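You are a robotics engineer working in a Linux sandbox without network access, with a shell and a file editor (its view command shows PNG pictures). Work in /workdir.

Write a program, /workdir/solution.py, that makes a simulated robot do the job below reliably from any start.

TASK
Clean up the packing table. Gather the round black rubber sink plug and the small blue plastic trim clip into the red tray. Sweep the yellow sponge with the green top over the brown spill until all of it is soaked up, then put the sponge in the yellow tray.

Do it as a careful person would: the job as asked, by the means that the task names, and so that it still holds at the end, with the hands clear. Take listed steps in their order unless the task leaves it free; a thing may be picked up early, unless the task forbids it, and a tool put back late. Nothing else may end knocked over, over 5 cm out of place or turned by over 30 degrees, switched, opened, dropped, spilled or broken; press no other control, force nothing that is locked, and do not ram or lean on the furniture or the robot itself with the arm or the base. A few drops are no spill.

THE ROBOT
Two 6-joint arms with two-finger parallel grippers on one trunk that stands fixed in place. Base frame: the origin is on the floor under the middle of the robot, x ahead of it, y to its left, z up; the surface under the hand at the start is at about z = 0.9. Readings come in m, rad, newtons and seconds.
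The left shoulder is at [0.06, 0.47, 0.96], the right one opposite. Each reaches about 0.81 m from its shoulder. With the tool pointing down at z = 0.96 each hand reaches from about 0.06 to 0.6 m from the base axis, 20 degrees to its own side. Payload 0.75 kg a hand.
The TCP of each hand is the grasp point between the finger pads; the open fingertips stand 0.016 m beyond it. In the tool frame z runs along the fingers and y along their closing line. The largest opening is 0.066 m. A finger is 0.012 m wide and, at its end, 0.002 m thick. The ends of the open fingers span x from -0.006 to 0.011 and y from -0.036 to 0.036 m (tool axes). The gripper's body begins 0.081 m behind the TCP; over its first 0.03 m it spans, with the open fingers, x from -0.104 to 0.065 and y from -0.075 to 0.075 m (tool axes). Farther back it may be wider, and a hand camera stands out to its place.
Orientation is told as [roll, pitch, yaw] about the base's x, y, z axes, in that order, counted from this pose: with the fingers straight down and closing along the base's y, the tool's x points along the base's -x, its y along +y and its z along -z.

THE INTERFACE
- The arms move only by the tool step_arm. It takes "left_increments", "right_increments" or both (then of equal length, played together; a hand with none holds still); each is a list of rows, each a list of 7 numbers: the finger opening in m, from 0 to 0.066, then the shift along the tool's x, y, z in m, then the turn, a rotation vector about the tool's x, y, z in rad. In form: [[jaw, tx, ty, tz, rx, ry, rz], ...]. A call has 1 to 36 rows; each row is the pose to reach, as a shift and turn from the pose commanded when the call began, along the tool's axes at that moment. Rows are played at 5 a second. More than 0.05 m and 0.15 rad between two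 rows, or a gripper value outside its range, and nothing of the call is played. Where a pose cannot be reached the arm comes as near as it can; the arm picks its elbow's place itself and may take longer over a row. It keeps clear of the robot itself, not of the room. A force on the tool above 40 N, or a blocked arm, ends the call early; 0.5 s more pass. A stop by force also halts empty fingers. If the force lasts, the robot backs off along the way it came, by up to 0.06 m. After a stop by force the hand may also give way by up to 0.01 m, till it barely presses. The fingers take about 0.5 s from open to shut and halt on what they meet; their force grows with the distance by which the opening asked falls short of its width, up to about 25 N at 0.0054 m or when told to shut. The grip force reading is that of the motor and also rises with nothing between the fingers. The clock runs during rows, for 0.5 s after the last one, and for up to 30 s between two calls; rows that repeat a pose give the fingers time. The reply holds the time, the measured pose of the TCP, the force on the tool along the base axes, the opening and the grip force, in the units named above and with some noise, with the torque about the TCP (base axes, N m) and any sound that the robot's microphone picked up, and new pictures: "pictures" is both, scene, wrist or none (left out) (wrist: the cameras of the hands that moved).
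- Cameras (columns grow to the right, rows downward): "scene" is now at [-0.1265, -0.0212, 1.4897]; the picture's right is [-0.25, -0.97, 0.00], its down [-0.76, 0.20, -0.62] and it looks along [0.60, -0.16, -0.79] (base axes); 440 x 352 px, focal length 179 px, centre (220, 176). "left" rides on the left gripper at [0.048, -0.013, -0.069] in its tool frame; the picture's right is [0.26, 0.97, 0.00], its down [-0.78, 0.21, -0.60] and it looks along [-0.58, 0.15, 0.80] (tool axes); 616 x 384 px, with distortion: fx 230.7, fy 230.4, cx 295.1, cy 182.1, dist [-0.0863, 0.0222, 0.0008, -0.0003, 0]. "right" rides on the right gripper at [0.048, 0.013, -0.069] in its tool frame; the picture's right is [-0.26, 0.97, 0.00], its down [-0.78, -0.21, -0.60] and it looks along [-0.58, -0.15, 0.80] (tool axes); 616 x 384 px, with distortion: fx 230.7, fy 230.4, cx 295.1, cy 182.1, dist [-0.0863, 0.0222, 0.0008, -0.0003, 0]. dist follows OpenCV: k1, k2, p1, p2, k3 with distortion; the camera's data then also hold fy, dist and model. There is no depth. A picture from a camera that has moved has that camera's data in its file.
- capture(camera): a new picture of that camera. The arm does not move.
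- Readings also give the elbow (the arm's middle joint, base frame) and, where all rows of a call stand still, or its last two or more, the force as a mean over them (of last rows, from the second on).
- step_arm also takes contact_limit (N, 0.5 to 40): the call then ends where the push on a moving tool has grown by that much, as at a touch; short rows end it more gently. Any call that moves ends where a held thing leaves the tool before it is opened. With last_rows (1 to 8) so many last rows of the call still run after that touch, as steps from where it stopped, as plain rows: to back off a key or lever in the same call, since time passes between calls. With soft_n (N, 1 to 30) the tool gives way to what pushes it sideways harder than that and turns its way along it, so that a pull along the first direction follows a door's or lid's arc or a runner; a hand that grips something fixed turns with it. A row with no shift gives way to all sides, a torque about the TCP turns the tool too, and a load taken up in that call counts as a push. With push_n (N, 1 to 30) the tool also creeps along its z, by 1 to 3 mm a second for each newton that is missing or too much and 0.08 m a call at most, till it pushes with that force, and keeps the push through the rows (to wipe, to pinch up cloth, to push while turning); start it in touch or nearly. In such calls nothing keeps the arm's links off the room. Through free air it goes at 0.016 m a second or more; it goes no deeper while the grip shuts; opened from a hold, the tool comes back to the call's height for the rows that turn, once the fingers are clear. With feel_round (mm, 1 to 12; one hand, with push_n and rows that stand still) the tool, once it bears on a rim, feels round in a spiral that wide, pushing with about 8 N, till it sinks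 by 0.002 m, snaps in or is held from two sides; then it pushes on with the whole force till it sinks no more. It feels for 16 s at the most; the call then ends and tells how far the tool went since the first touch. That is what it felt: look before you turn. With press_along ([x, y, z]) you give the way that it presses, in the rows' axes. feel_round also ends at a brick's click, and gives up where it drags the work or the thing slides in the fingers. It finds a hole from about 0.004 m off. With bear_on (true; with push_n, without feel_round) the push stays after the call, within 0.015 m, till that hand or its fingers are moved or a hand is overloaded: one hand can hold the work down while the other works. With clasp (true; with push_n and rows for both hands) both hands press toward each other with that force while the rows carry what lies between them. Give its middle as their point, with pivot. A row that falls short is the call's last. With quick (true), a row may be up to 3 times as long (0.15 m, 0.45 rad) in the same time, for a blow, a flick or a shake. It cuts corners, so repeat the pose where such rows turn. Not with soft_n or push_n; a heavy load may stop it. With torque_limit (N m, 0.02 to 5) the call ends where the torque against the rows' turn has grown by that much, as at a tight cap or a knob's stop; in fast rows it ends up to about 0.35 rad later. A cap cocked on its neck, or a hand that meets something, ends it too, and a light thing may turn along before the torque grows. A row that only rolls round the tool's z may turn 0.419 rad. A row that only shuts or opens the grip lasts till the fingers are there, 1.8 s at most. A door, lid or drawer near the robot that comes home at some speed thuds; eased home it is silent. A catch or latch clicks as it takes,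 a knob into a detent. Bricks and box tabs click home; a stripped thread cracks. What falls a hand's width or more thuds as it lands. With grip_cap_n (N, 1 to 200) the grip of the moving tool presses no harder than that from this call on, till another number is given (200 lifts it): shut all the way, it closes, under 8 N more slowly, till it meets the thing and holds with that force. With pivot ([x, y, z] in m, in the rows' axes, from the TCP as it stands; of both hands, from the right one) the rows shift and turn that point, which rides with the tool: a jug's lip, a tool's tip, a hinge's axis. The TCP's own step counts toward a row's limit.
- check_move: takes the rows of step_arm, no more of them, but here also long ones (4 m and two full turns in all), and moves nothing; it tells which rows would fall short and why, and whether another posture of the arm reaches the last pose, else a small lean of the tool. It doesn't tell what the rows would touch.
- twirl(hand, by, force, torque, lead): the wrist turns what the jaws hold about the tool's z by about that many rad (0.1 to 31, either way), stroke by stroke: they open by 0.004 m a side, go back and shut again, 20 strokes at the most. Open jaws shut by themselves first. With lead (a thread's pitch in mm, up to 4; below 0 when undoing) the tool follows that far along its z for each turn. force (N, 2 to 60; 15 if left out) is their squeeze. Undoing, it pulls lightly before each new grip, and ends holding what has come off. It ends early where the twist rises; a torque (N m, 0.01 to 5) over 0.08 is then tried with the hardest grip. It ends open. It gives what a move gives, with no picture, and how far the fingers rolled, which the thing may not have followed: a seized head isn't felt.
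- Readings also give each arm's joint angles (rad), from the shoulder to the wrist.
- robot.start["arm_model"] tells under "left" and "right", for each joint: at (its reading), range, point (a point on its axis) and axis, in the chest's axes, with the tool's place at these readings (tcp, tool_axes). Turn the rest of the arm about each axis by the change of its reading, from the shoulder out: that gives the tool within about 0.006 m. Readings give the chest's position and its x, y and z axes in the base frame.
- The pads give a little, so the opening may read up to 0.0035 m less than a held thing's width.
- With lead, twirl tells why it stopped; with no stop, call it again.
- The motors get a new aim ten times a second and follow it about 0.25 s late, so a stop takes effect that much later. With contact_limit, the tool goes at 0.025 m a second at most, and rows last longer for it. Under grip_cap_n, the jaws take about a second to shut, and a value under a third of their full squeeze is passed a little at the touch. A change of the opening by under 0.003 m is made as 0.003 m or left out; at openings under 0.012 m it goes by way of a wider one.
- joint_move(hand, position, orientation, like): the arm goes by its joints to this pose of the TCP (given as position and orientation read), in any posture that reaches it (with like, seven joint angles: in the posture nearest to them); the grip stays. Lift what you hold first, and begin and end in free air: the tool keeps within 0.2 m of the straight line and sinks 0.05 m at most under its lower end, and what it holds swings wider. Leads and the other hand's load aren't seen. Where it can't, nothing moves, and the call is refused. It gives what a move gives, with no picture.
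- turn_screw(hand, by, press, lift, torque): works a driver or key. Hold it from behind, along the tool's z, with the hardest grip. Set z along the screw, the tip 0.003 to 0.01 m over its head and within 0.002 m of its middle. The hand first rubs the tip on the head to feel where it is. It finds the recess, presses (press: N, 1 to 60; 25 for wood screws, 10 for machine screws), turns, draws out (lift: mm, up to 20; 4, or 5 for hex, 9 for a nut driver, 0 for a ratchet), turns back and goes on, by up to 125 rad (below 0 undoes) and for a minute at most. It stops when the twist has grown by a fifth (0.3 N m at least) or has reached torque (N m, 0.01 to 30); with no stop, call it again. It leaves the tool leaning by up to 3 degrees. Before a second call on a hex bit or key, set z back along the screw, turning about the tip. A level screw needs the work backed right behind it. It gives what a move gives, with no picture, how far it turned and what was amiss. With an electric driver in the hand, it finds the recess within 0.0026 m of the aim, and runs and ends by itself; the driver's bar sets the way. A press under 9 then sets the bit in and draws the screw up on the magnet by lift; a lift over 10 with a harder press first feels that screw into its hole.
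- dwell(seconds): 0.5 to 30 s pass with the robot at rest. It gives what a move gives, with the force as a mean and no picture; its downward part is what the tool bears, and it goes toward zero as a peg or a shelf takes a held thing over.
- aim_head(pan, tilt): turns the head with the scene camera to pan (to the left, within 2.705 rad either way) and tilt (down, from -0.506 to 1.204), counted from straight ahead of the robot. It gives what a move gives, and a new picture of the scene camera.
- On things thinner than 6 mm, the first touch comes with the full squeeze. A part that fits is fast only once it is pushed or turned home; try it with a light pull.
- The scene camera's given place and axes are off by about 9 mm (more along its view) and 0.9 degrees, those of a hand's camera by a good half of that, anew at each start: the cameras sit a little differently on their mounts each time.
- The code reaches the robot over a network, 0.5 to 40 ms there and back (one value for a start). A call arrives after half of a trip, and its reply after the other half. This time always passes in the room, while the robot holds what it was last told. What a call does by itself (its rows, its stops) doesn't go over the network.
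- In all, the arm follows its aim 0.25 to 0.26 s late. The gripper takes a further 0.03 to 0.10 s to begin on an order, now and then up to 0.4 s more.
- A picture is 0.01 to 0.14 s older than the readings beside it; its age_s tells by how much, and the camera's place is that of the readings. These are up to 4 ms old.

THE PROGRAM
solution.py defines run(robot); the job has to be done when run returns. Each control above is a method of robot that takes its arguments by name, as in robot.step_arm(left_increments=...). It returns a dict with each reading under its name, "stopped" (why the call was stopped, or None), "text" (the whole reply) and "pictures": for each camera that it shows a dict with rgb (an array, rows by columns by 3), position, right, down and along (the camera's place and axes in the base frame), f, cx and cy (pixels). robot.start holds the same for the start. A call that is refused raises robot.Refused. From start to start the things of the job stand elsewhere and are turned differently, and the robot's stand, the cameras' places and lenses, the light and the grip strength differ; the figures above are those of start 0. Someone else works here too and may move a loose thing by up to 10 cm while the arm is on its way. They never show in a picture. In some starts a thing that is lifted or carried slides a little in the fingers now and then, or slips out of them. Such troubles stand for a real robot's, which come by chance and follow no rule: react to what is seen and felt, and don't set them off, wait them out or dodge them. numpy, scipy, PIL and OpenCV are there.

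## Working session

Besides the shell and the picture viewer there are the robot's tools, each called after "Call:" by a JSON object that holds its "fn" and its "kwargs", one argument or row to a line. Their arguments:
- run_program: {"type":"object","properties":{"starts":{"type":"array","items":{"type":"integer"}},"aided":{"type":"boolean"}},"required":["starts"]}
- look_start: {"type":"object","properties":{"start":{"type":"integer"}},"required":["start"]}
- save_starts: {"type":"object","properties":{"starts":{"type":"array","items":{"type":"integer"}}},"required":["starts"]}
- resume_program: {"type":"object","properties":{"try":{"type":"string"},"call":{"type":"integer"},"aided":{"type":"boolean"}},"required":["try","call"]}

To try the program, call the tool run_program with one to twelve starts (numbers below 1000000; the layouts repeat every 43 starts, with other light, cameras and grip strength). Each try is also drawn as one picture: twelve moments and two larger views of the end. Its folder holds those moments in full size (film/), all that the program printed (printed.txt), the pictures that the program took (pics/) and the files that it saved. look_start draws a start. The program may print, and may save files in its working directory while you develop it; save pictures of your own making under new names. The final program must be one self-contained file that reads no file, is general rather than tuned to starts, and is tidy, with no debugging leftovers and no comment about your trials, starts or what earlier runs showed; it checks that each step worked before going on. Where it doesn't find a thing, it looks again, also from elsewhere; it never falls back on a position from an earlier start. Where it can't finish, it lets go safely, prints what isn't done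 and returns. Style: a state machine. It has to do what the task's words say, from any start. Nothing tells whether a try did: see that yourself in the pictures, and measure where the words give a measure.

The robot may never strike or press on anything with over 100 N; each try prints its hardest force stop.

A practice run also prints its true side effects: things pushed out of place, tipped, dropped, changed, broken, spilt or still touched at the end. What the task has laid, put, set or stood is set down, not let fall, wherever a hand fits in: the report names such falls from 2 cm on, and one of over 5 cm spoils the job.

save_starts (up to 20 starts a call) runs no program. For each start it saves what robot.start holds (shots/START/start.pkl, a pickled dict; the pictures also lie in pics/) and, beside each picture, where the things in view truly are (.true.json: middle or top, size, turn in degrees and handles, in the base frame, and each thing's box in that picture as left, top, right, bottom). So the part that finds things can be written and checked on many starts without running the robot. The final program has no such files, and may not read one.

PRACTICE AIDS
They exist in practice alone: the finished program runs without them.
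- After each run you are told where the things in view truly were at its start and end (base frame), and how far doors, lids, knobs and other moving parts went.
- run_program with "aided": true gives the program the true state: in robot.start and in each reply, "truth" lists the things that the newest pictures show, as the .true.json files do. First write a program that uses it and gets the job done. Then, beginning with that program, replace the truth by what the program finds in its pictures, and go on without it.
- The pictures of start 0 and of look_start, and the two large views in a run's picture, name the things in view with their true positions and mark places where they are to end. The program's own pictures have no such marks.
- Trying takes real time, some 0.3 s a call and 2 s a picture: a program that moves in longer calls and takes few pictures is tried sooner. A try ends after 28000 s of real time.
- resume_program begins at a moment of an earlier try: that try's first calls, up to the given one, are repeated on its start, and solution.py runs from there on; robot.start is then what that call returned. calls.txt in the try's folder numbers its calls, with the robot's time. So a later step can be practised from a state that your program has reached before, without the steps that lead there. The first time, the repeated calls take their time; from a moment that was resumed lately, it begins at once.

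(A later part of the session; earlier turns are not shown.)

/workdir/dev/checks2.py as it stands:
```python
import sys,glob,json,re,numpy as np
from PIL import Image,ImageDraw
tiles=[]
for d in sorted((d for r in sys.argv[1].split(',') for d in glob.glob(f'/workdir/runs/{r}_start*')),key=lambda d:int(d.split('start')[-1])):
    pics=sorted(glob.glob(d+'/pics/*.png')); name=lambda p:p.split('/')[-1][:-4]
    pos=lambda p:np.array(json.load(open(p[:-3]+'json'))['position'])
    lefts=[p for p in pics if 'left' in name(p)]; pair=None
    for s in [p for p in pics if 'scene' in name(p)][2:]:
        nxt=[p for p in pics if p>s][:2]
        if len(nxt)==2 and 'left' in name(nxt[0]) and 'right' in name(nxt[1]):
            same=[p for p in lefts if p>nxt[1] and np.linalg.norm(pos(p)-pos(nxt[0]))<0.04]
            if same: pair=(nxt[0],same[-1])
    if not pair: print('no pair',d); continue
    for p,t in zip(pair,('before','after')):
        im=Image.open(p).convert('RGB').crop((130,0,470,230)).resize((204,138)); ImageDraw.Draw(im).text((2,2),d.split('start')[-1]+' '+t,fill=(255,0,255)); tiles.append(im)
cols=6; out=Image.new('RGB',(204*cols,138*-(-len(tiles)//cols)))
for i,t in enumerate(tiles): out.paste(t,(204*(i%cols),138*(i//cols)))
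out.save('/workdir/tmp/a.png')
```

View /workdir/tmp/b.png

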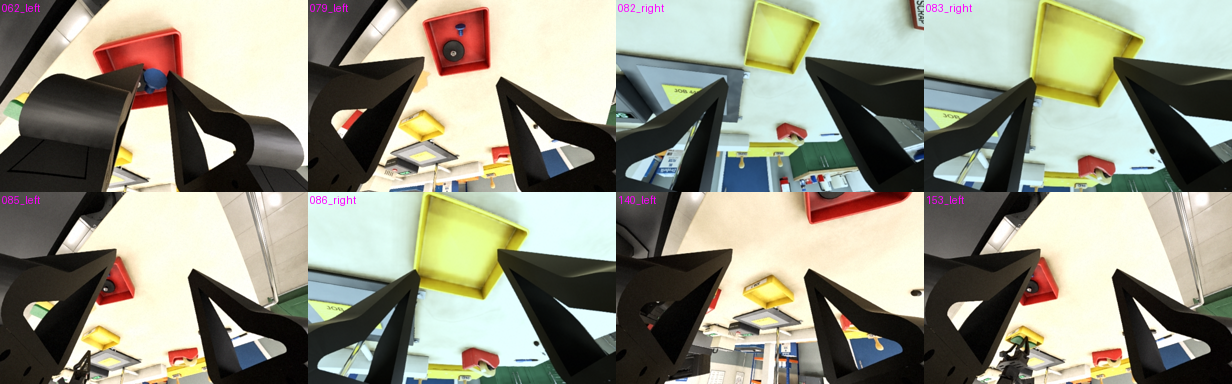

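Call:
{"fn": "run_program", "kwargs": {
  "starts": [772,773,774,775,776,777,778,779,780,781,782,783]
}}

```text
start 772: the program ran to its end; ended at 300 s after 176 calls; force stops 0; side effects: none; picture: runs/103_start772/film.png
truly, at the start (base frame, m): trim clip middle [0.479, 0.26, 0.909], turned 141.0 degrees; parts tray middle [0.497, -0.013, 0.92], turned -171.0 degrees; sink plug middle [0.598, 0.211, 0.91], turned -150.0 degrees; sponge middle [0.317, -0.284, 0.916]; parts tray middle [0.513, -0.251, 0.915], turned 22.0 degrees; brake pad box middle [0.38, -0.45, 0.937], turned -86.0 degrees
truly, at the end (base frame, m): trim clip middle [0.487, 0.01, 0.913], turned 106.0 degrees; parts tray middle [0.501, -0.009, 0.92], turned -172.0 degrees; sink plug middle [0.521, -0.026, 0.914], turned -176.0 degrees; sponge middle [0.512, -0.251, 0.92]; parts tray middle [0.513, -0.251, 0.915], turned 22.0 degrees; brake pad box middle [0.38, -0.45, 0.937], turned -86.0 degrees; fuel filter box middle [0.38, -0.63, 0.97], turned -98.0 degrees
truly, parts that move: top packing table drawer slides from 0 (shut) to 336 (open) mm: 0 at the start, 0 to 0 on the way, 0 at the end; scanner clear key slides from 0 (shut) to 4 (open) mm: -0 at the start, -0 to -0 on the way, -0 at the end; second packing table drawer slides from 0 (shut) to 336 (open) mm: 0 at the start, 0 to 0 on the way, 0 at the end
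The job is done.

start 773: the program ran to its end; ended at 271 s after 143 calls; force stops 0; side effects: none; picture: runs/103_start773/film.png
truly, at the start (base frame, m): trim clip middle [0.288, 0.198, 0.909], turned 97.0 degrees; parts tray middle [0.462, 0.088, 0.92], turned -62.0 degrees; sink plug middle [0.523, 0.228, 0.91], turned 94.0 degrees; sponge middle [0.349, -0.249, 0.916]; parts tray middle [0.594, -0.166, 0.915], turned -162.0 degrees; brake pad box middle [0.38, -0.45, 0.937], turned -86.0 degrees
truly, at the end (base frame, m): trim clip middle [0.448, 0.105, 0.913], turned 117.0 degrees; parts tray middle [0.46, 0.083, 0.92], turned -62.0 degrees; sink plug middle [0.488, 0.077, 0.914], turned 107.0 degrees; sponge middle [0.598, -0.167, 0.92]; parts tray middle [0.594, -0.166, 0.915], turned -162.0 degrees; brake pad box middle [0.38, -0.45, 0.937], turned -86.0 degrees; fuel filter box middle [0.38, -0.63, 0.97], turned -98.0 degrees
truly, parts that move: top packing table drawer slides from 0 (shut) to 336 (open) mm: 0 at the start, 0 to 0 on the way, 0 at the end; second packing table drawer slides from 0 (shut) to 336 (open) mm: 0 at the start, 0 to 0 on the way, 0 at the end
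The job is done.

start 774: the program ran to its end; ended at 307 s after 171 calls; force stops 0; side effects: none; picture: runs/103_start774/film.png
truly, at the start (base frame, m): parts tray middle [0.317, 0.02, 0.92], turned 177.0 degrees; sink plug middle [0.507, 0.098, 0.91], turned 133.0 degrees; sponge middle [0.404, -0.312, 0.916]; parts tray middle [0.637, -0.13, 0.915], turned -99.0 degrees; brake pad box middle [0.38, -0.45, 0.937], turned -86.0 degrees
truly, at the end (base frame, m): parts tray middle [0.322, 0.022, 0.92], turned 177.0 degrees; sink plug middle [0.337, 0.001, 0.914], turned 121.0 degrees; sponge middle [0.639, -0.134, 0.92]; parts tray middle [0.637, -0.131, 0.915], turned -99.0 degrees; brake pad box middle [0.38, -0.45, 0.937], turned -86.0 degrees; fuel filter box middle [0.38, -0.63, 0.97], turned -98.0 degrees
truly, parts that move: top packing table drawer slides from 0 (shut) to 336 (open) mm: 0 at the start, 0 to 0 on the way, 0 at the end; scanner clear key slides from 0 (shut) to 4 (open) mm: -0 at the start, -0 to -0 on the way, -0 at the end; second packing table drawer slides from 0 (shut) to 336 (open) mm: 0 at the start, 0 to 0 on the way, 0 at the end
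PICK_PART: the trim clip is not where it was
The job is done.

start 775: the program ran to its end; ended at 302 s after 172 calls; force stops 0; side effects: none; picture: runs/103_start775/film.png
truly, at the start (base frame, m): trim clip middle [0.464, 0.32, 0.909], turned -179.0 degrees; parts tray middle [0.539, 0.078, 0.92], turned 39.0 degrees; sink plug middle [0.496, 0.253, 0.91], turned -90.0 degrees; sponge middle [0.421, -0.244, 0.916]; parts tray middle [0.622, -0.154, 0.915], turned -99.0 degrees; brake pad box middle [0.43, -0.4, 0.937], turned -86.0 degrees
truly, at the end (base frame, m): trim clip middle [0.518, 0.088, 0.913], turned 120.0 degrees; parts tray middle [0.536, 0.076, 0.92], turned 38.0 degrees; sink plug middle [0.562, 0.073, 0.914], turned -65.0 degrees; sponge middle [0.622, -0.148, 0.92]; parts tray middle [0.622, -0.154, 0.915], turned -99.0 degrees; fuel filter box middle [0.43, -0.58, 0.97], turned -98.0 degrees; brake pad box middle [0.43, -0.4, 0.937], turned -86.0 degrees; parts tray middle [0.42, -0.8, 0.93], turned -90.0 degrees
truly, parts that move: top packing table drawer slides from 0 (shut) to 336 (open) mm: 0 at the start, 0 to 0 on the way, 0 at the end; second packing table drawer slides from 0 (shut) to 336 (open) mm: 0 at the start, 0 to 0 on the way, 0 at the end
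The job is done.

start 776: the program ran to its end; ended at 284 s after 151 calls; force stops 0; side effects: none; picture: runs/103_start776/film.png
truly, at the start (base frame, m): trim clip middle [0.452, 0.233, 0.909], turned -128.0 degrees; parts tray middle [0.437, 0.016, 0.92], turned 168.0 degrees; sink plug middle [0.47, 0.154, 0.91], turned 16.0 degrees; sponge middle [0.356, -0.293, 0.916]; parts tray middle [0.604, -0.159, 0.915], turned -42.0 degrees; brake pad box middle [0.38, -0.45, 0.937], turned -86.0 degrees
truly, at the end (base frame, m): trim clip middle [0.415, 0.023, 0.913], turned 166.0 degrees; parts tray middle [0.442, 0.02, 0.92], turned 168.0 degrees; sink plug middle [0.457, 0.0, 0.914], turned 1.0 degrees; sponge middle [0.627, -0.098, 0.92]; parts tray middle [0.622, -0.095, 0.915], turned -44.0 degrees; brake pad box middle [0.38, -0.45, 0.937], turned -86.0 degrees; fuel filter box middle [0.38, -0.63, 0.97], turned -98.0 degrees
truly, parts that move: top packing table drawer slides from 0 (shut) to 336 (open) mm: 0 at the start, 0 to 0 on the way, 0 at the end; second packing table drawer slides from 0 (shut) to 336 (open) mm: 0 at the start, 0 to 0 on the way, 0 at the end
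FIND_TRAY: the yellow tray is not where it was
The job is done.

start 777: the program ran to its end; ended at 256 s after 140 calls; force stops 0; side effects: none; picture: runs/103_start777/film.png
truly, at the start (base frame, m): parts tray middle [0.426, 0.131, 0.92], turned -27.0 degrees; sink plug middle [0.665, 0.199, 0.91], turned -20.0 degrees; sponge middle [0.319, -0.189, 0.916]; parts tray middle [0.617, -0.133, 0.915], turned -152.0 degrees; brake pad box middle [0.38, -0.4, 0.937], turned -86.0 degrees
truly, at the end (base frame, m): trim clip middle [0.408, 0.155, 0.913], turned 160.0 degrees; parts tray middle [0.427, 0.136, 0.92], turned -27.0 degrees; sink plug middle [0.436, 0.122, 0.914], turned -64.0 degrees; sponge middle [0.618, -0.134, 0.92]; parts tray middle [0.617, -0.133, 0.915], turned -152.0 degrees; fuel filter box middle [0.38, -0.58, 0.97], turned -98.0 degrees; brake pad box middle [0.38, -0.4, 0.937], turned -86.0 degrees; parts tray middle [0.37, -0.8, 0.93], turned -90.0 degrees
truly, parts that move: top packing table drawer slides from 0 (shut) to 336 (open) mm: 0 at the start, 0 to 0 on the way, 0 at the end; scanner clear key slides from 0 (shut) to 4 (open) mm: -0 at the start, -0 to -0 on the way, -0 at the end; second packing table drawer slides from 0 (shut) to 336 (open) mm: 0 at the start, 0 to 0 on the way, 0 at the end
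The job is done.

start 778: the program ran to its end; ended at 293 s after 163 calls; force stops 0; side effects: none; picture: runs/103_start778/film.png
truly, at the start (base frame, m): trim clip middle [0.366, 0.077, 0.909], turned -149.0 degrees; parts tray middle [0.538, -0.014, 0.92], turned 8.0 degrees; sink plug middle [0.579, 0.187, 0.91], turned 46.0 degrees; sponge middle [0.353, -0.273, 0.916]; parts tray middle [0.619, -0.206, 0.915], turned -33.0 degrees; brake pad box middle [0.43, -0.45, 0.937], turned -86.0 degrees
truly, at the end (base frame, m): trim clip middle [0.523, 0.003, 0.912], turned 125.0 degrees; parts tray middle [0.531, -0.01, 0.92], turned 9.0 degrees; sink plug middle [0.545, -0.034, 0.914], turned 26.0 degrees; sponge middle [0.62, -0.206, 0.92]; parts tray middle [0.619, -0.206, 0.915], turned -33.0 degrees; brake pad box middle [0.43, -0.45, 0.937], turned -86.0 degrees; fuel filter box middle [0.43, -0.63, 0.97], turned -98.0 degrees
truly, parts that move: top packing table drawer slides from 0 (shut) to 336 (open) mm: 0 at the start, 0 to 0 on the way, 0 at the end; second packing table drawer slides from 0 (shut) to 336 (open) mm: 0 at the start, 0 to 0 on the way, 0 at the end
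PICK_PART: the sink plug is not where it was
The job is done.

start 779: the program ran to its end; ended at 267 s after 149 calls; force stops 0; side effects: none; picture: runs/103_start779/film.png
truly, at the start (base frame, m): trim clip middle [0.381, 0.169, 0.909], turned -91.0 degrees; parts tray middle [0.427, 0.074, 0.92], turned -103.0 degrees; sink plug middle [0.463, 0.301, 0.91], turned -143.0 degrees; sponge middle [0.302, -0.181, 0.916]; parts tray middle [0.505, -0.204, 0.915], turned -43.0 degrees; brake pad box middle [0.38, -0.4, 0.937], turned -86.0 degrees
truly, at the end (base frame, m): trim clip middle [0.407, 0.079, 0.913], turned -21.0 degrees; parts tray middle [0.428, 0.076, 0.92], turned -103.0 degrees; sink plug middle [0.441, 0.056, 0.914], turned -180.0 degrees; sponge middle [0.503, -0.207, 0.92]; parts tray middle [0.505, -0.204, 0.915], turned -43.0 degrees; fuel filter box middle [0.38, -0.58, 0.97], turned -98.0 degrees; brake pad box middle [0.38, -0.4, 0.937], turned -86.0 degrees; parts tray middle [0.37, -0.8, 0.93], turned -90.0 degrees
truly, parts that move: top packing table drawer slides from 0 (shut) to 336 (open) mm: 0 at the start, 0 to 0 on the way, 0 at the end; scanner clear key slides from 0 (shut) to 4 (open) mm: -0 at the start, -0 to -0 on the way, -0 at the end; second packing table drawer slides from 0 (shut) to 336 (open) mm: 0 at the start, 0 to 0 on the way, 0 at the end
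The job is done.

start 780: the program ran to its end; ended at 326 s after 183 calls; force stops 0; side effects: none; picture: runs/103_start780/film.png
truly, at the start (base frame, m): trim clip middle [0.384, 0.262, 0.909], turned 12.0 degrees; parts tray middle [0.349, 0.16, 0.92], turned 175.0 degrees; sink plug middle [0.578, 0.256, 0.91], turned -68.0 degrees; sponge middle [0.388, -0.161, 0.916]; parts tray middle [0.596, -0.08, 0.915], turned -93.0 degrees; fuel filter box middle [0.38, -0.53, 0.97], turned -98.0 degrees; brake pad box middle [0.38, -0.35, 0.937], turned -86.0 degrees; parts tray middle [0.37, -0.75, 0.93], turned -90.0 degrees
truly, at the end (base frame, m): trim clip middle [0.336, 0.167, 0.913], turned -9.0 degrees; parts tray middle [0.351, 0.163, 0.92], turned 175.0 degrees; sink plug middle [0.368, 0.143, 0.914], turned -108.0 degrees; sponge middle [0.599, -0.076, 0.92]; parts tray middle [0.596, -0.08, 0.915], turned -93.0 degrees; fuel filter box middle [0.38, -0.53, 0.97], turned -98.0 degrees; brake pad box middle [0.38, -0.35, 0.937], turned -86.0 degrees; parts tray middle [0.37, -0.75, 0.93], turned -90.0 degrees
truly, parts that move: top packing table drawer slides from 0 (shut) to 336 (open) mm: 0 at the start, 0 to 0 on the way, 0 at the end; second packing table drawer slides from 0 (shut) to 336 (open) mm: 0 at the start, 0 to 0 on the way, 0 at the end; scanner clear key slides from 0 (shut) to 4 (open) mm: -0 at the start, -0 to -0 on the way, -0 at the end
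PICK_PART: the sink plug is not where it was
The job is done.

start 781: the program ran to its end; ended at 295 s after 164 calls; force stops 0; side effects: none; picture: runs/103_start781/film.png
truly, at the start (base frame, m): trim clip middle [0.378, 0.203, 0.909], turned 28.0 degrees; parts tray middle [0.472, 0.055, 0.92], turned 0.0 degrees; sink plug middle [0.526, 0.167, 0.91], turned -20.0 degrees; sponge middle [0.349, -0.264, 0.916]; parts tray middle [0.597, -0.155, 0.915], turned 10.0 degrees; brake pad box middle [0.38, -0.45, 0.937], turned -86.0 degrees
truly, at the end (base frame, m): trim clip middle [0.468, 0.073, 0.913], turned -86.0 degrees; parts tray middle [0.472, 0.057, 0.92], turned 1.0 degrees; sink plug middle [0.495, 0.038, 0.914], turned 1.0 degrees; sponge middle [0.597, -0.158, 0.92]; parts tray middle [0.597, -0.155, 0.915], turned 10.0 degrees; brake pad box middle [0.38, -0.45, 0.937], turned -86.0 degrees; fuel filter box middle [0.38, -0.63, 0.97], turned -98.0 degrees
truly, parts that move: top packing table drawer slides from 0 (shut) to 336 (open) mm: 0 at the start, 0 to 0 on the way, 0 at the end; second packing table drawer slides from 0 (shut) to 336 (open) mm: 0 at the start, 0 to 0 on the way, 0 at the end
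The job is done.

start 782: the program ran to its end; ended at 301 s after 165 calls; force stops 0; side effects: none; picture: runs/103_start782/film.png
truly, at the start (base frame, m): trim clip middle [0.497, 0.209, 0.909], turned 7.0 degrees; parts tray middle [0.476, 0.081, 0.92], turned -38.0 degrees; sink plug middle [0.665, 0.185, 0.91], turned 162.0 degrees; sponge middle [0.413, -0.248, 0.916]; parts tray middle [0.596, -0.099, 0.915], turned -81.0 degrees; brake pad box middle [0.43, -0.4, 0.937], turned -86.0 degrees
truly, at the end (base frame, m): trim clip middle [0.475, 0.093, 0.913], turned -33.0 degrees; parts tray middle [0.482, 0.078, 0.92], turned -38.0 degrees; sink plug middle [0.485, 0.057, 0.914], turned 107.0 degrees; sponge middle [0.598, -0.1, 0.92]; parts tray middle [0.597, -0.098, 0.915], turned -82.0 degrees; fuel filter box middle [0.43, -0.58, 0.97], turned -98.0 degrees; brake pad box middle [0.43, -0.4, 0.937], turned -86.0 degrees; parts tray middle [0.42, -0.8, 0.93], turned -90.0 degrees
truly, parts that move: top packing table drawer slides from 0 (shut) to 336 (open) mm: 0 at the start, 0 to 0 on the way, 0 at the end; second packing table drawer slides from 0 (shut) to 336 (open) mm: 0 at the start, 0 to 0 on the way, 0 at the end; scanner clear key slides from 0 (shut) to 4 (open) mm: -0 at the start, -0 to -0 on the way, -0 at the end
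The job is done.

start 783: the program ran to its end; ended at 306 s after 171 calls; force stops 0; side effects: none; picture: runs/103_start783/film.png
truly, at the start (base frame, m): trim clip middle [0.403, 0.127, 0.909], turned -127.0 degrees; parts tray middle [0.508, 0.049, 0.92], turned -53.0 degrees; sink plug middle [0.615, 0.261, 0.91], turned -48.0 degrees; sponge middle [0.496, -0.244, 0.916]; parts tray middle [0.637, -0.189, 0.915], turned 48.0 degrees; brake pad box middle [0.48, -0.45, 0.937], turned -86.0 degrees
truly, at the end (base frame, m): trim clip middle [0.509, 0.017, 0.913], turned -106.0 degrees; parts tray middle [0.51, 0.055, 0.92], turned -49.0 degrees; sink plug middle [0.507, 0.063, 0.914], turned -78.0 degrees; sponge middle [0.637, -0.185, 0.92]; parts tray middle [0.636, -0.189, 0.915], turned 47.0 degrees; brake pad box middle [0.48, -0.45, 0.937], turned -86.0 degrees; fuel filter box middle [0.48, -0.63, 0.97], turned -98.0 degrees
truly, parts that move: top packing table drawer slides from 0 (shut) to 336 (open) mm: 0 at the start, 0 to 0 on the way, 0 at the end; second packing table drawer slides from 0 (shut) to 336 (open) mm: 0 at the start, 0 to 0 on the way, 0 at the end
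The job is done.
```

```bash
cd /workdir; python3 dev/checks2.py 103; python3 dev/trays.py 103; python3 - <<'E'
from PIL import Image
a=Image.open('/workdir/tmp/a.png');b=Image.open('/workdir/tmp/b.png')
o=Image.new('RGB',(max(a.width,b.width),a.height+b.height));o.paste(a,(0,0));o.paste(b,(0,a.height));o.save('/workdir/tmp/c.png')
E
```

```text
(no output)
```

View /workdir/tmp/c.png

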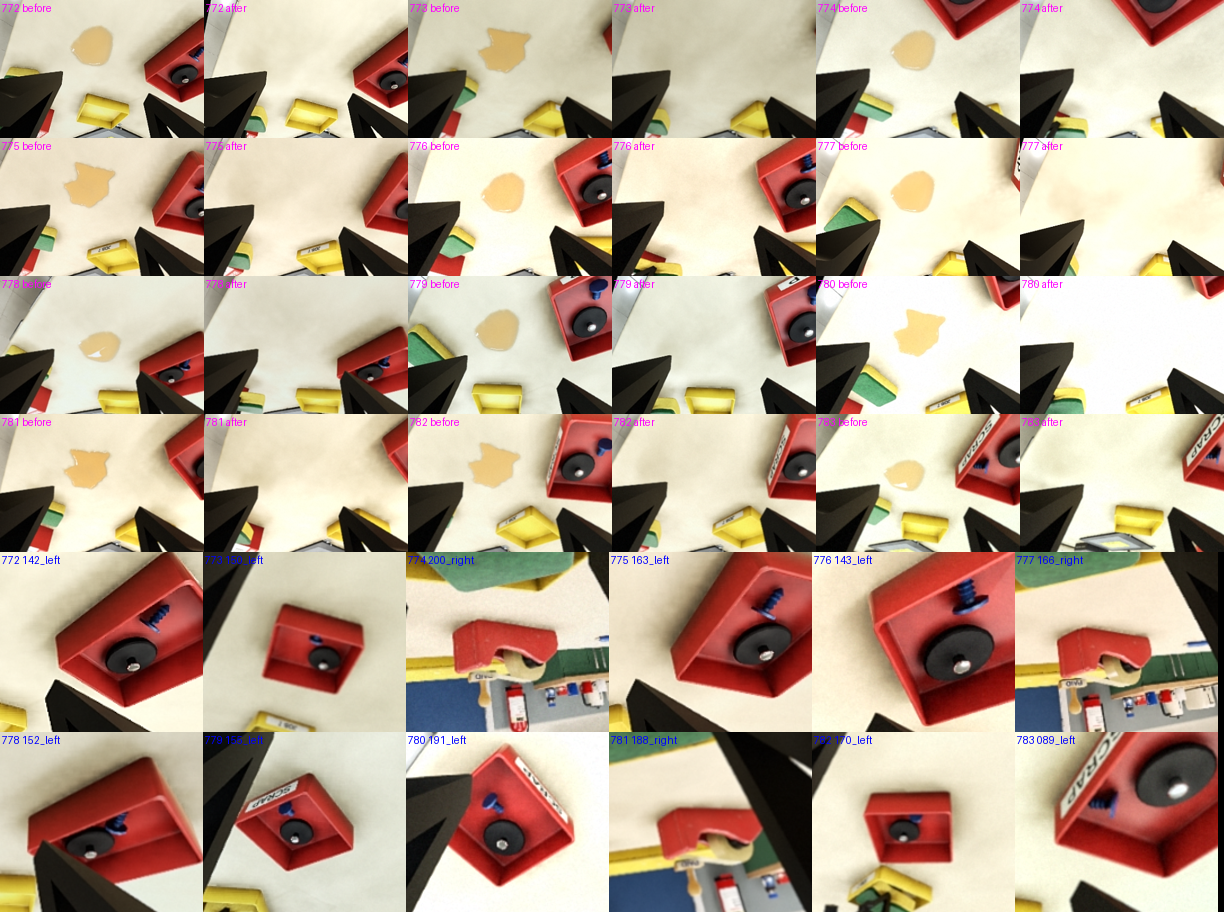

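```bash
cd /workdir && python3 - <<'E'
import glob,json,numpy as np
from PIL import Image,ImageDraw
ps=[p for p in sorted(glob.glob('runs/103_start774/pics/*_left.png'))]
print([p.split('/')[-1][:-4] for p in ps])
ps=ps[-12:]
o=Image.new('RGB',(4*308,192*3))
for i,p in enumerate(ps):
    im=Image.open(p).convert('RGB').resize((308,192)); ImageDraw.Draw(im).text((2,2),p.split('/')[-1],fill=(255,0,255)); o.paste(im,(308*(i%4),192*(i//4)))
o.save('tmp/b.png')
E
```

```text
['000_left', '001_left', '005_left', '006_left', '008_left', '009_left', '020_left', '040_left', '041_left', '042_left', '044_left', '045_left', '047_left', '049_left', '051_left', '052_left', '054_left', '066_left', '082_left', '088_left', '094_left', '163_left', '166_left', '168_left', '179_left']
```

View /workdir/tmp/b.png

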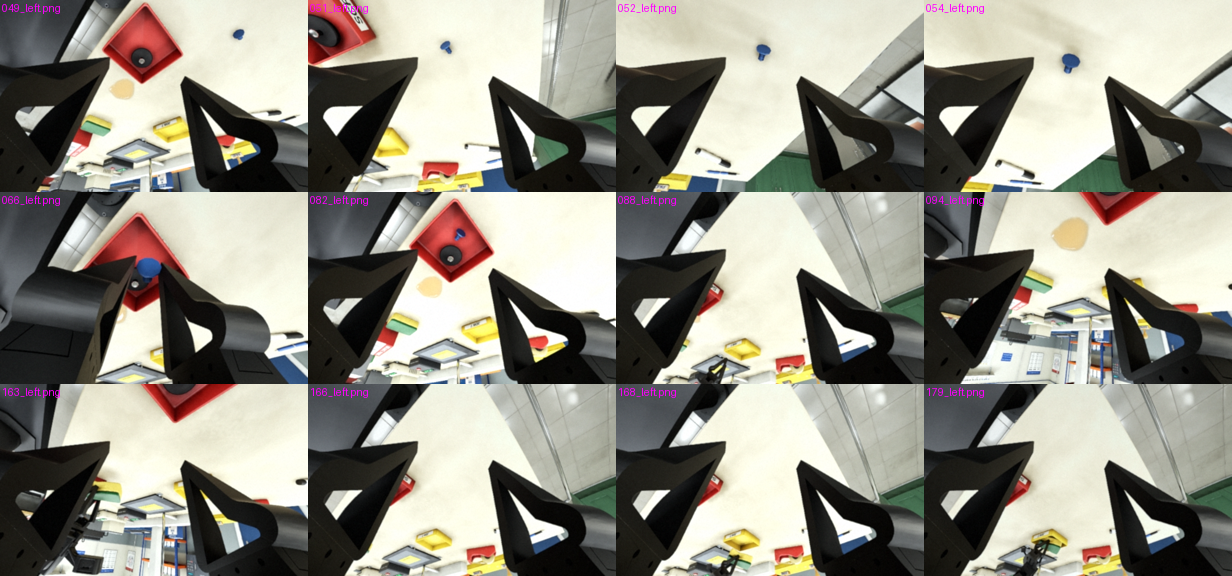

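Call:
{"fn": "run_program", "kwargs": {
  "starts": [784,785,786,787,788,789,790,791,792,793]
}}

```text
start 784: the program ran to its end; ended at 280 s after 159 calls; force stops 0; side effects: none; picture: runs/104_start784/film.png
truly, at the start (base frame, m): trim clip middle [0.369, 0.324, 0.909], turned -165.0 degrees; parts tray middle [0.449, 0.218, 0.92], turned 36.0 degrees; sink plug middle [0.631, 0.24, 0.91], turned -68.0 degrees; sponge middle [0.409, -0.198, 0.916]; parts tray middle [0.568, -0.135, 0.915], turned -38.0 degrees; brake pad box middle [0.43, -0.35, 0.937], turned -86.0 degrees
truly, at the end (base frame, m): trim clip middle [0.437, 0.246, 0.913], turned 127.0 degrees; parts tray middle [0.445, 0.22, 0.92], turned 37.0 degrees; sink plug middle [0.468, 0.213, 0.914], turned -55.0 degrees; sponge middle [0.569, -0.136, 0.92]; parts tray middle [0.568, -0.135, 0.915], turned -38.0 degrees; fuel filter box middle [0.43, -0.53, 0.97], turned -98.0 degrees; brake pad box middle [0.43, -0.35, 0.937], turned -86.0 degrees; parts tray middle [0.42, -0.75, 0.93], turned -90.0 degrees
truly, parts that move: top packing table drawer slides from 0 (shut) to 336 (open) mm: 0 at the start, 0 to 0 on the way, 0 at the end; second packing table drawer slides from 0 (shut) to 336 (open) mm: 0 at the start, 0 to 0 on the way, 0 at the end; scanner clear key slides from 0 (shut) to 4 (open) mm: -0 at the start, -0 to -0 on the way, -0 at the end
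The job is done.

start 785: the program ran to its end; ended at 275 s after 145 calls; force stops 0; side effects: none; picture: runs/104_start785/film.png
truly, at the start (base frame, m): trim clip middle [0.48, 0.204, 0.909], turned 24.0 degrees; parts tray middle [0.45, 0.096, 0.92], turned 90.0 degrees; sink plug middle [0.66, 0.209, 0.91], turned -60.0 degrees; sponge middle [0.403, -0.212, 0.916]; parts tray middle [0.553, -0.172, 0.915], turned -75.0 degrees; brake pad box middle [0.43, -0.4, 0.937], turned -86.0 degrees
truly, at the end (base frame, m): trim clip middle [0.436, 0.108, 0.913], turned -28.0 degrees; parts tray middle [0.448, 0.102, 0.92], turned 90.0 degrees; sink plug middle [0.465, 0.084, 0.914], turned -84.0 degrees; sponge middle [0.552, -0.171, 0.92]; parts tray middle [0.553, -0.172, 0.915], turned -75.0 degrees; fuel filter box middle [0.43, -0.58, 0.97], turned -98.0 degrees; brake pad box middle [0.43, -0.4, 0.937], turned -86.0 degrees; parts tray middle [0.42, -0.8, 0.93], turned -90.0 degrees
truly, parts that move: top packing table drawer slides from 0 (shut) to 336 (open) mm: 0 at the start, 0 to 0 on the way, 0 at the end; second packing table drawer slides from 0 (shut) to 336 (open) mm: 0 at the start, 0 to 0 on the way, 0 at the end
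PICK_PART: the trim clip is not where it was
The job is done.

start 786: the program ran to its end; ended at 261 s after 143 calls; force stops 0; side effects: none; picture: runs/104_start786/film.png
truly, at the start (base frame, m): trim clip middle [0.318, 0.247, 0.909], turned 75.0 degrees; parts tray middle [0.392, 0.039, 0.92], turned 125.0 degrees; sink plug middle [0.571, 0.037, 0.91], turned -6.0 degrees; sponge middle [0.368, -0.282, 0.916]; parts tray middle [0.597, -0.106, 0.915], turned 66.0 degrees; brake pad box middle [0.38, -0.45, 0.937], turned -86.0 degrees
truly, at the end (base frame, m): trim clip middle [0.373, 0.055, 0.913], turned 132.0 degrees; parts tray middle [0.392, 0.04, 0.92], turned 125.0 degrees; sink plug middle [0.415, 0.034, 0.914], turned 32.0 degrees; sponge middle [0.599, -0.104, 0.92]; parts tray middle [0.597, -0.106, 0.915], turned 66.0 degrees; brake pad box middle [0.38, -0.45, 0.937], turned -86.0 degrees; fuel filter box middle [0.38, -0.63, 0.97], turned -98.0 degrees
truly, parts that move: top packing table drawer slides from 0 (shut) to 336 (open) mm: 0 at the start, 0 to 0 on the way, 0 at the end; second packing table drawer slides from 0 (shut) to 336 (open) mm: 0 at the start, 0 to 0 on the way, 0 at the end
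The job is done.

start 787: the program ran to its end; ended at 274 s after 148 calls; force stops 0; side effects: none; picture: runs/104_start787/film.png
truly, at the start (base frame, m): trim clip middle [0.262, 0.181, 0.909], turned -55.0 degrees; parts tray middle [0.382, 0.145, 0.92], turned 92.0 degrees; sink plug middle [0.51, 0.198, 0.91], turned -119.0 degrees; sponge middle [0.424, -0.292, 0.916]; parts tray middle [0.666, -0.196, 0.915], turned -8.0 degrees; brake pad box middle [0.38, -0.45, 0.937], turned -86.0 degrees
truly, at the end (base frame, m): trim clip middle [0.368, 0.159, 0.913], turned -87.0 degrees; parts tray middle [0.376, 0.144, 0.92], turned 93.0 degrees; sink plug middle [0.39, 0.123, 0.914], turned -132.0 degrees; sponge middle [0.666, -0.194, 0.92]; parts tray middle [0.666, -0.196, 0.915], turned -8.0 degrees; brake pad box middle [0.38, -0.45, 0.937], turned -86.0 degrees; fuel filter box middle [0.38, -0.63, 0.97], turned -98.0 degrees
truly, parts that move: top packing table drawer slides from 0 (shut) to 336 (open) mm: 0 at the start, 0 to 0 on the way, 0 at the end; scanner clear key slides from 0 (shut) to 4 (open) mm: -0 at the start, -0 to -0 on the way, -0 at the end; second packing table drawer slides from 0 (shut) to 336 (open) mm: 0 at the start, 0 to 0 on the way, 0 at the end
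The job is done.

start 788: the program ran to its end; ended at 289 s after 152 calls; force stops 0; side effects: none; picture: runs/104_start788/film.png
truly, at the start (base frame, m): trim clip middle [0.48, 0.131, 0.909], turned 108.0 degrees; parts tray middle [0.445, 0.023, 0.92], turned 80.0 degrees; sink plug middle [0.572, 0.09, 0.91], turned -57.0 degrees; sponge middle [0.426, -0.33, 0.916]; parts tray middle [0.646, -0.164, 0.915], turned 27.0 degrees; brake pad box middle [0.43, -0.5, 0.937], turned -86.0 degrees
truly, at the end (base frame, m): trim clip middle [0.422, 0.035, 0.913], turned 166.0 degrees; parts tray middle [0.45, 0.025, 0.92], turned 80.0 degrees; sink plug middle [0.468, 0.006, 0.914], turned -33.0 degrees; sponge middle [0.651, -0.161, 0.92]; parts tray middle [0.646, -0.164, 0.915], turned 27.0 degrees; brake pad box middle [0.43, -0.5, 0.937], turned -86.0 degrees; fuel filter box middle [0.43, -0.68, 0.97], turned -98.0 degrees
truly, parts that move: top packing table drawer slides from 0 (shut) to 336 (open) mm: 0 at the start, 0 to 0 on the way, 0 at the end; second packing table drawer slides from 0 (shut) to 336 (open) mm: 0 at the start, 0 to 0 on the way, 0 at the end
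PICK_PART: the trim clip is not where it was
The job is done.

start 789: the program ran to its end; ended at 301 s after 169 calls; force stops 0; side effects: none; picture: runs/104_start789/film.png
truly, at the start (base frame, m): trim clip middle [0.352, 0.018, 0.909], turned -74.0 degrees; parts tray middle [0.465, 0.015, 0.92], turned 74.0 degrees; sink plug middle [0.545, 0.186, 0.91], turned 14.0 degrees; sponge middle [0.41, -0.262, 0.916]; parts tray middle [0.603, -0.182, 0.915], turned 117.0 degrees; brake pad box middle [0.38, -0.45, 0.937], turned -86.0 degrees
truly, at the end (base frame, m): trim clip middle [0.509, 0.024, 0.913], turned 3.0 degrees; parts tray middle [0.467, 0.01, 0.92], turned 73.0 degrees; sink plug middle [0.478, -0.016, 0.914], turned -19.0 degrees; sponge middle [0.605, -0.185, 0.92]; parts tray middle [0.603, -0.182, 0.915], turned 117.0 degrees; brake pad box middle [0.38, -0.45, 0.937], turned -86.0 degrees; fuel filter box middle [0.38, -0.63, 0.97], turned -98.0 degrees
truly, parts that move: top packing table drawer slides from 0 (shut) to 336 (open) mm: 0 at the start, 0 to 0 on the way, 0 at the end; second packing table drawer slides from 0 (shut) to 336 (open) mm: 0 at the start, 0 to 0 on the way, 0 at the end; scanner clear key slides from 0 (shut) to 4 (open) mm: -0 at the start, -0 to -0 on the way, -0 at the end
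The job is done.

start 790: the program ran to its end; ended at 422 s after 267 calls; force stops 0; side effects: none; picture: runs/104_start790/film.png
truly, at the start (base frame, m): trim clip middle [0.493, 0.186, 0.909], turned 124.0 degrees; parts tray middle [0.378, 0.027, 0.92], turned 19.0 degrees; sink plug middle [0.563, 0.264, 0.91], turned -112.0 degrees; sponge middle [0.345, -0.261, 0.916]; parts tray middle [0.617, -0.16, 0.915], turned 160.0 degrees; brake pad box middle [0.38, -0.45, 0.937], turned -86.0 degrees
truly, at the end (base frame, m): trim clip middle [0.37, 0.007, 0.913], turned 95.0 degrees; parts tray middle [0.371, 0.029, 0.92], turned 18.0 degrees; sink plug middle [0.366, 0.045, 0.914], turned -159.0 degrees; sponge middle [0.708, -0.165, 0.92]; parts tray middle [0.714, -0.169, 0.915], turned 162.0 degrees; brake pad box middle [0.38, -0.45, 0.937], turned -86.0 degrees; fuel filter box middle [0.38, -0.63, 0.97], turned -98.0 degrees
truly, parts that move: top packing table drawer slides from 0 (shut) to 336 (open) mm: 0 at the start, 0 to 0 on the way, 0 at the end; second packing table drawer slides from 0 (shut) to 336 (open) mm: 0 at the start, 0 to 0 on the way, 0 at the end; scanner clear key slides from 0 (shut) to 4 (open) mm: -0 at the start, -0 to -0 on the way, -0 at the end
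The job is done.

start 791: the program ran to its end; ended at 275 s after 145 calls; force stops 0; side effects: none; picture: runs/104_start791/film.png
truly, at the start (base frame, m): trim clip middle [0.336, 0.311, 0.909], turned -5.0 degrees; parts tray middle [0.451, 0.25, 0.92], turned -137.0 degrees; sink plug middle [0.627, 0.201, 0.91], turned -107.0 degrees; sponge middle [0.353, -0.188, 0.916]; parts tray middle [0.544, -0.135, 0.915], turned -25.0 degrees; brake pad box middle [0.38, -0.35, 0.937], turned -86.0 degrees
truly, at the end (base frame, m): trim clip middle [0.433, 0.255, 0.913], turned -43.0 degrees; parts tray middle [0.449, 0.248, 0.92], turned -137.0 degrees; sink plug middle [0.471, 0.252, 0.914], turned -82.0 degrees; sponge middle [0.544, -0.135, 0.92]; parts tray middle [0.544, -0.135, 0.915], turned -25.0 degrees; fuel filter box middle [0.38, -0.53, 0.97], turned -98.0 degrees; brake pad box middle [0.38, -0.35, 0.937], turned -86.0 degrees; parts tray middle [0.37, -0.75, 0.93], turned -90.0 degrees
truly, parts that move: top packing table drawer slides from 0 (shut) to 336 (open) mm: 0 at the start, 0 to 0 on the way, 0 at the end; scanner clear key slides from 0 (shut) to 4 (open) mm: -0 at the start, -0 to -0 on the way, -0 at the end; second packing table drawer slides from 0 (shut) to 336 (open) mm: 0 at the start, 0 to 0 on the way, 0 at the end
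PICK_PART: the trim clip is not where it was
The job is done.

start 792: the program ran to its end; ended at 314 s after 172 calls; force stops 0; side effects: none; picture: runs/104_start792/film.png
truly, at the start (base frame, m): trim clip middle [0.31, 0.103, 0.909], turned 83.0 degrees; parts tray middle [0.42, 0.102, 0.92], turned 136.0 degrees; sink plug middle [0.642, 0.207, 0.91], turned -97.0 degrees; sponge middle [0.381, -0.245, 0.916]; parts tray middle [0.577, -0.169, 0.915], turned 113.0 degrees; brake pad box middle [0.38, -0.4, 0.937], turned -86.0 degrees
truly, at the end (base frame, m): trim clip middle [0.401, 0.122, 0.913], turned 139.0 degrees; parts tray middle [0.416, 0.098, 0.92], turned 137.0 degrees; sink plug middle [0.422, 0.078, 0.914], turned -160.0 degrees; sponge middle [0.554, -0.125, 0.92]; parts tray middle [0.551, -0.124, 0.915], turned 113.0 degrees; fuel filter box middle [0.38, -0.58, 0.97], turned -98.0 degrees; brake pad box middle [0.38, -0.4, 0.937], turned -86.0 degrees; parts tray middle [0.37, -0.8, 0.93], turned -90.0 degrees
truly, parts that move: top packing table drawer slides from 0 (shut) to 336 (open) mm: 0 at the start, 0 to 0 on the way, 0 at the end; scanner clear key slides from 0 (shut) to 4 (open) mm: -0 at the start, -0 to -0 on the way, -0 at the end; second packing table drawer slides from 0 (shut) to 336 (open) mm: 0 at the start, 0 to 0 on the way, 0 at the end
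FIND_TRAY: the yellow tray is not where it was
The job is done.

start 793: the program ran to its end; ended at 273 s after 149 calls; force stops 0; side effects: none; picture: runs/104_start793/film.png
truly, at the start (base frame, m): trim clip middle [0.483, 0.371, 0.909], turned -132.0 degrees; parts tray middle [0.383, 0.127, 0.92], turned 178.0 degrees; sink plug middle [0.503, 0.118, 0.91], turned 5.0 degrees; sponge middle [0.379, -0.186, 0.916]; parts tray middle [0.575, -0.059, 0.915], turned 32.0 degrees; brake pad box middle [0.43, -0.35, 0.937], turned -86.0 degrees
truly, at the end (base frame, m): trim clip middle [0.356, 0.119, 0.913], turned 171.0 degrees; parts tray middle [0.383, 0.129, 0.92], turned 176.0 degrees; sink plug middle [0.402, 0.112, 0.914], turned -17.0 degrees; sponge middle [0.577, -0.058, 0.92]; parts tray middle [0.575, -0.059, 0.915], turned 32.0 degrees; fuel filter box middle [0.43, -0.53, 0.97], turned -98.0 degrees; brake pad box middle [0.43, -0.35, 0.937], turned -86.0 degrees; parts tray middle [0.42, -0.75, 0.93], turned -90.0 degrees
truly, parts that move: top packing table drawer slides from 0 (shut) to 336 (open) mm: 0 at the start, 0 to 0 on the way, 0 at the end; second packing table drawer slides from 0 (shut) to 336 (open) mm: 0 at the start, 0 to 0 on the way, 0 at the end
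The job is done.
```

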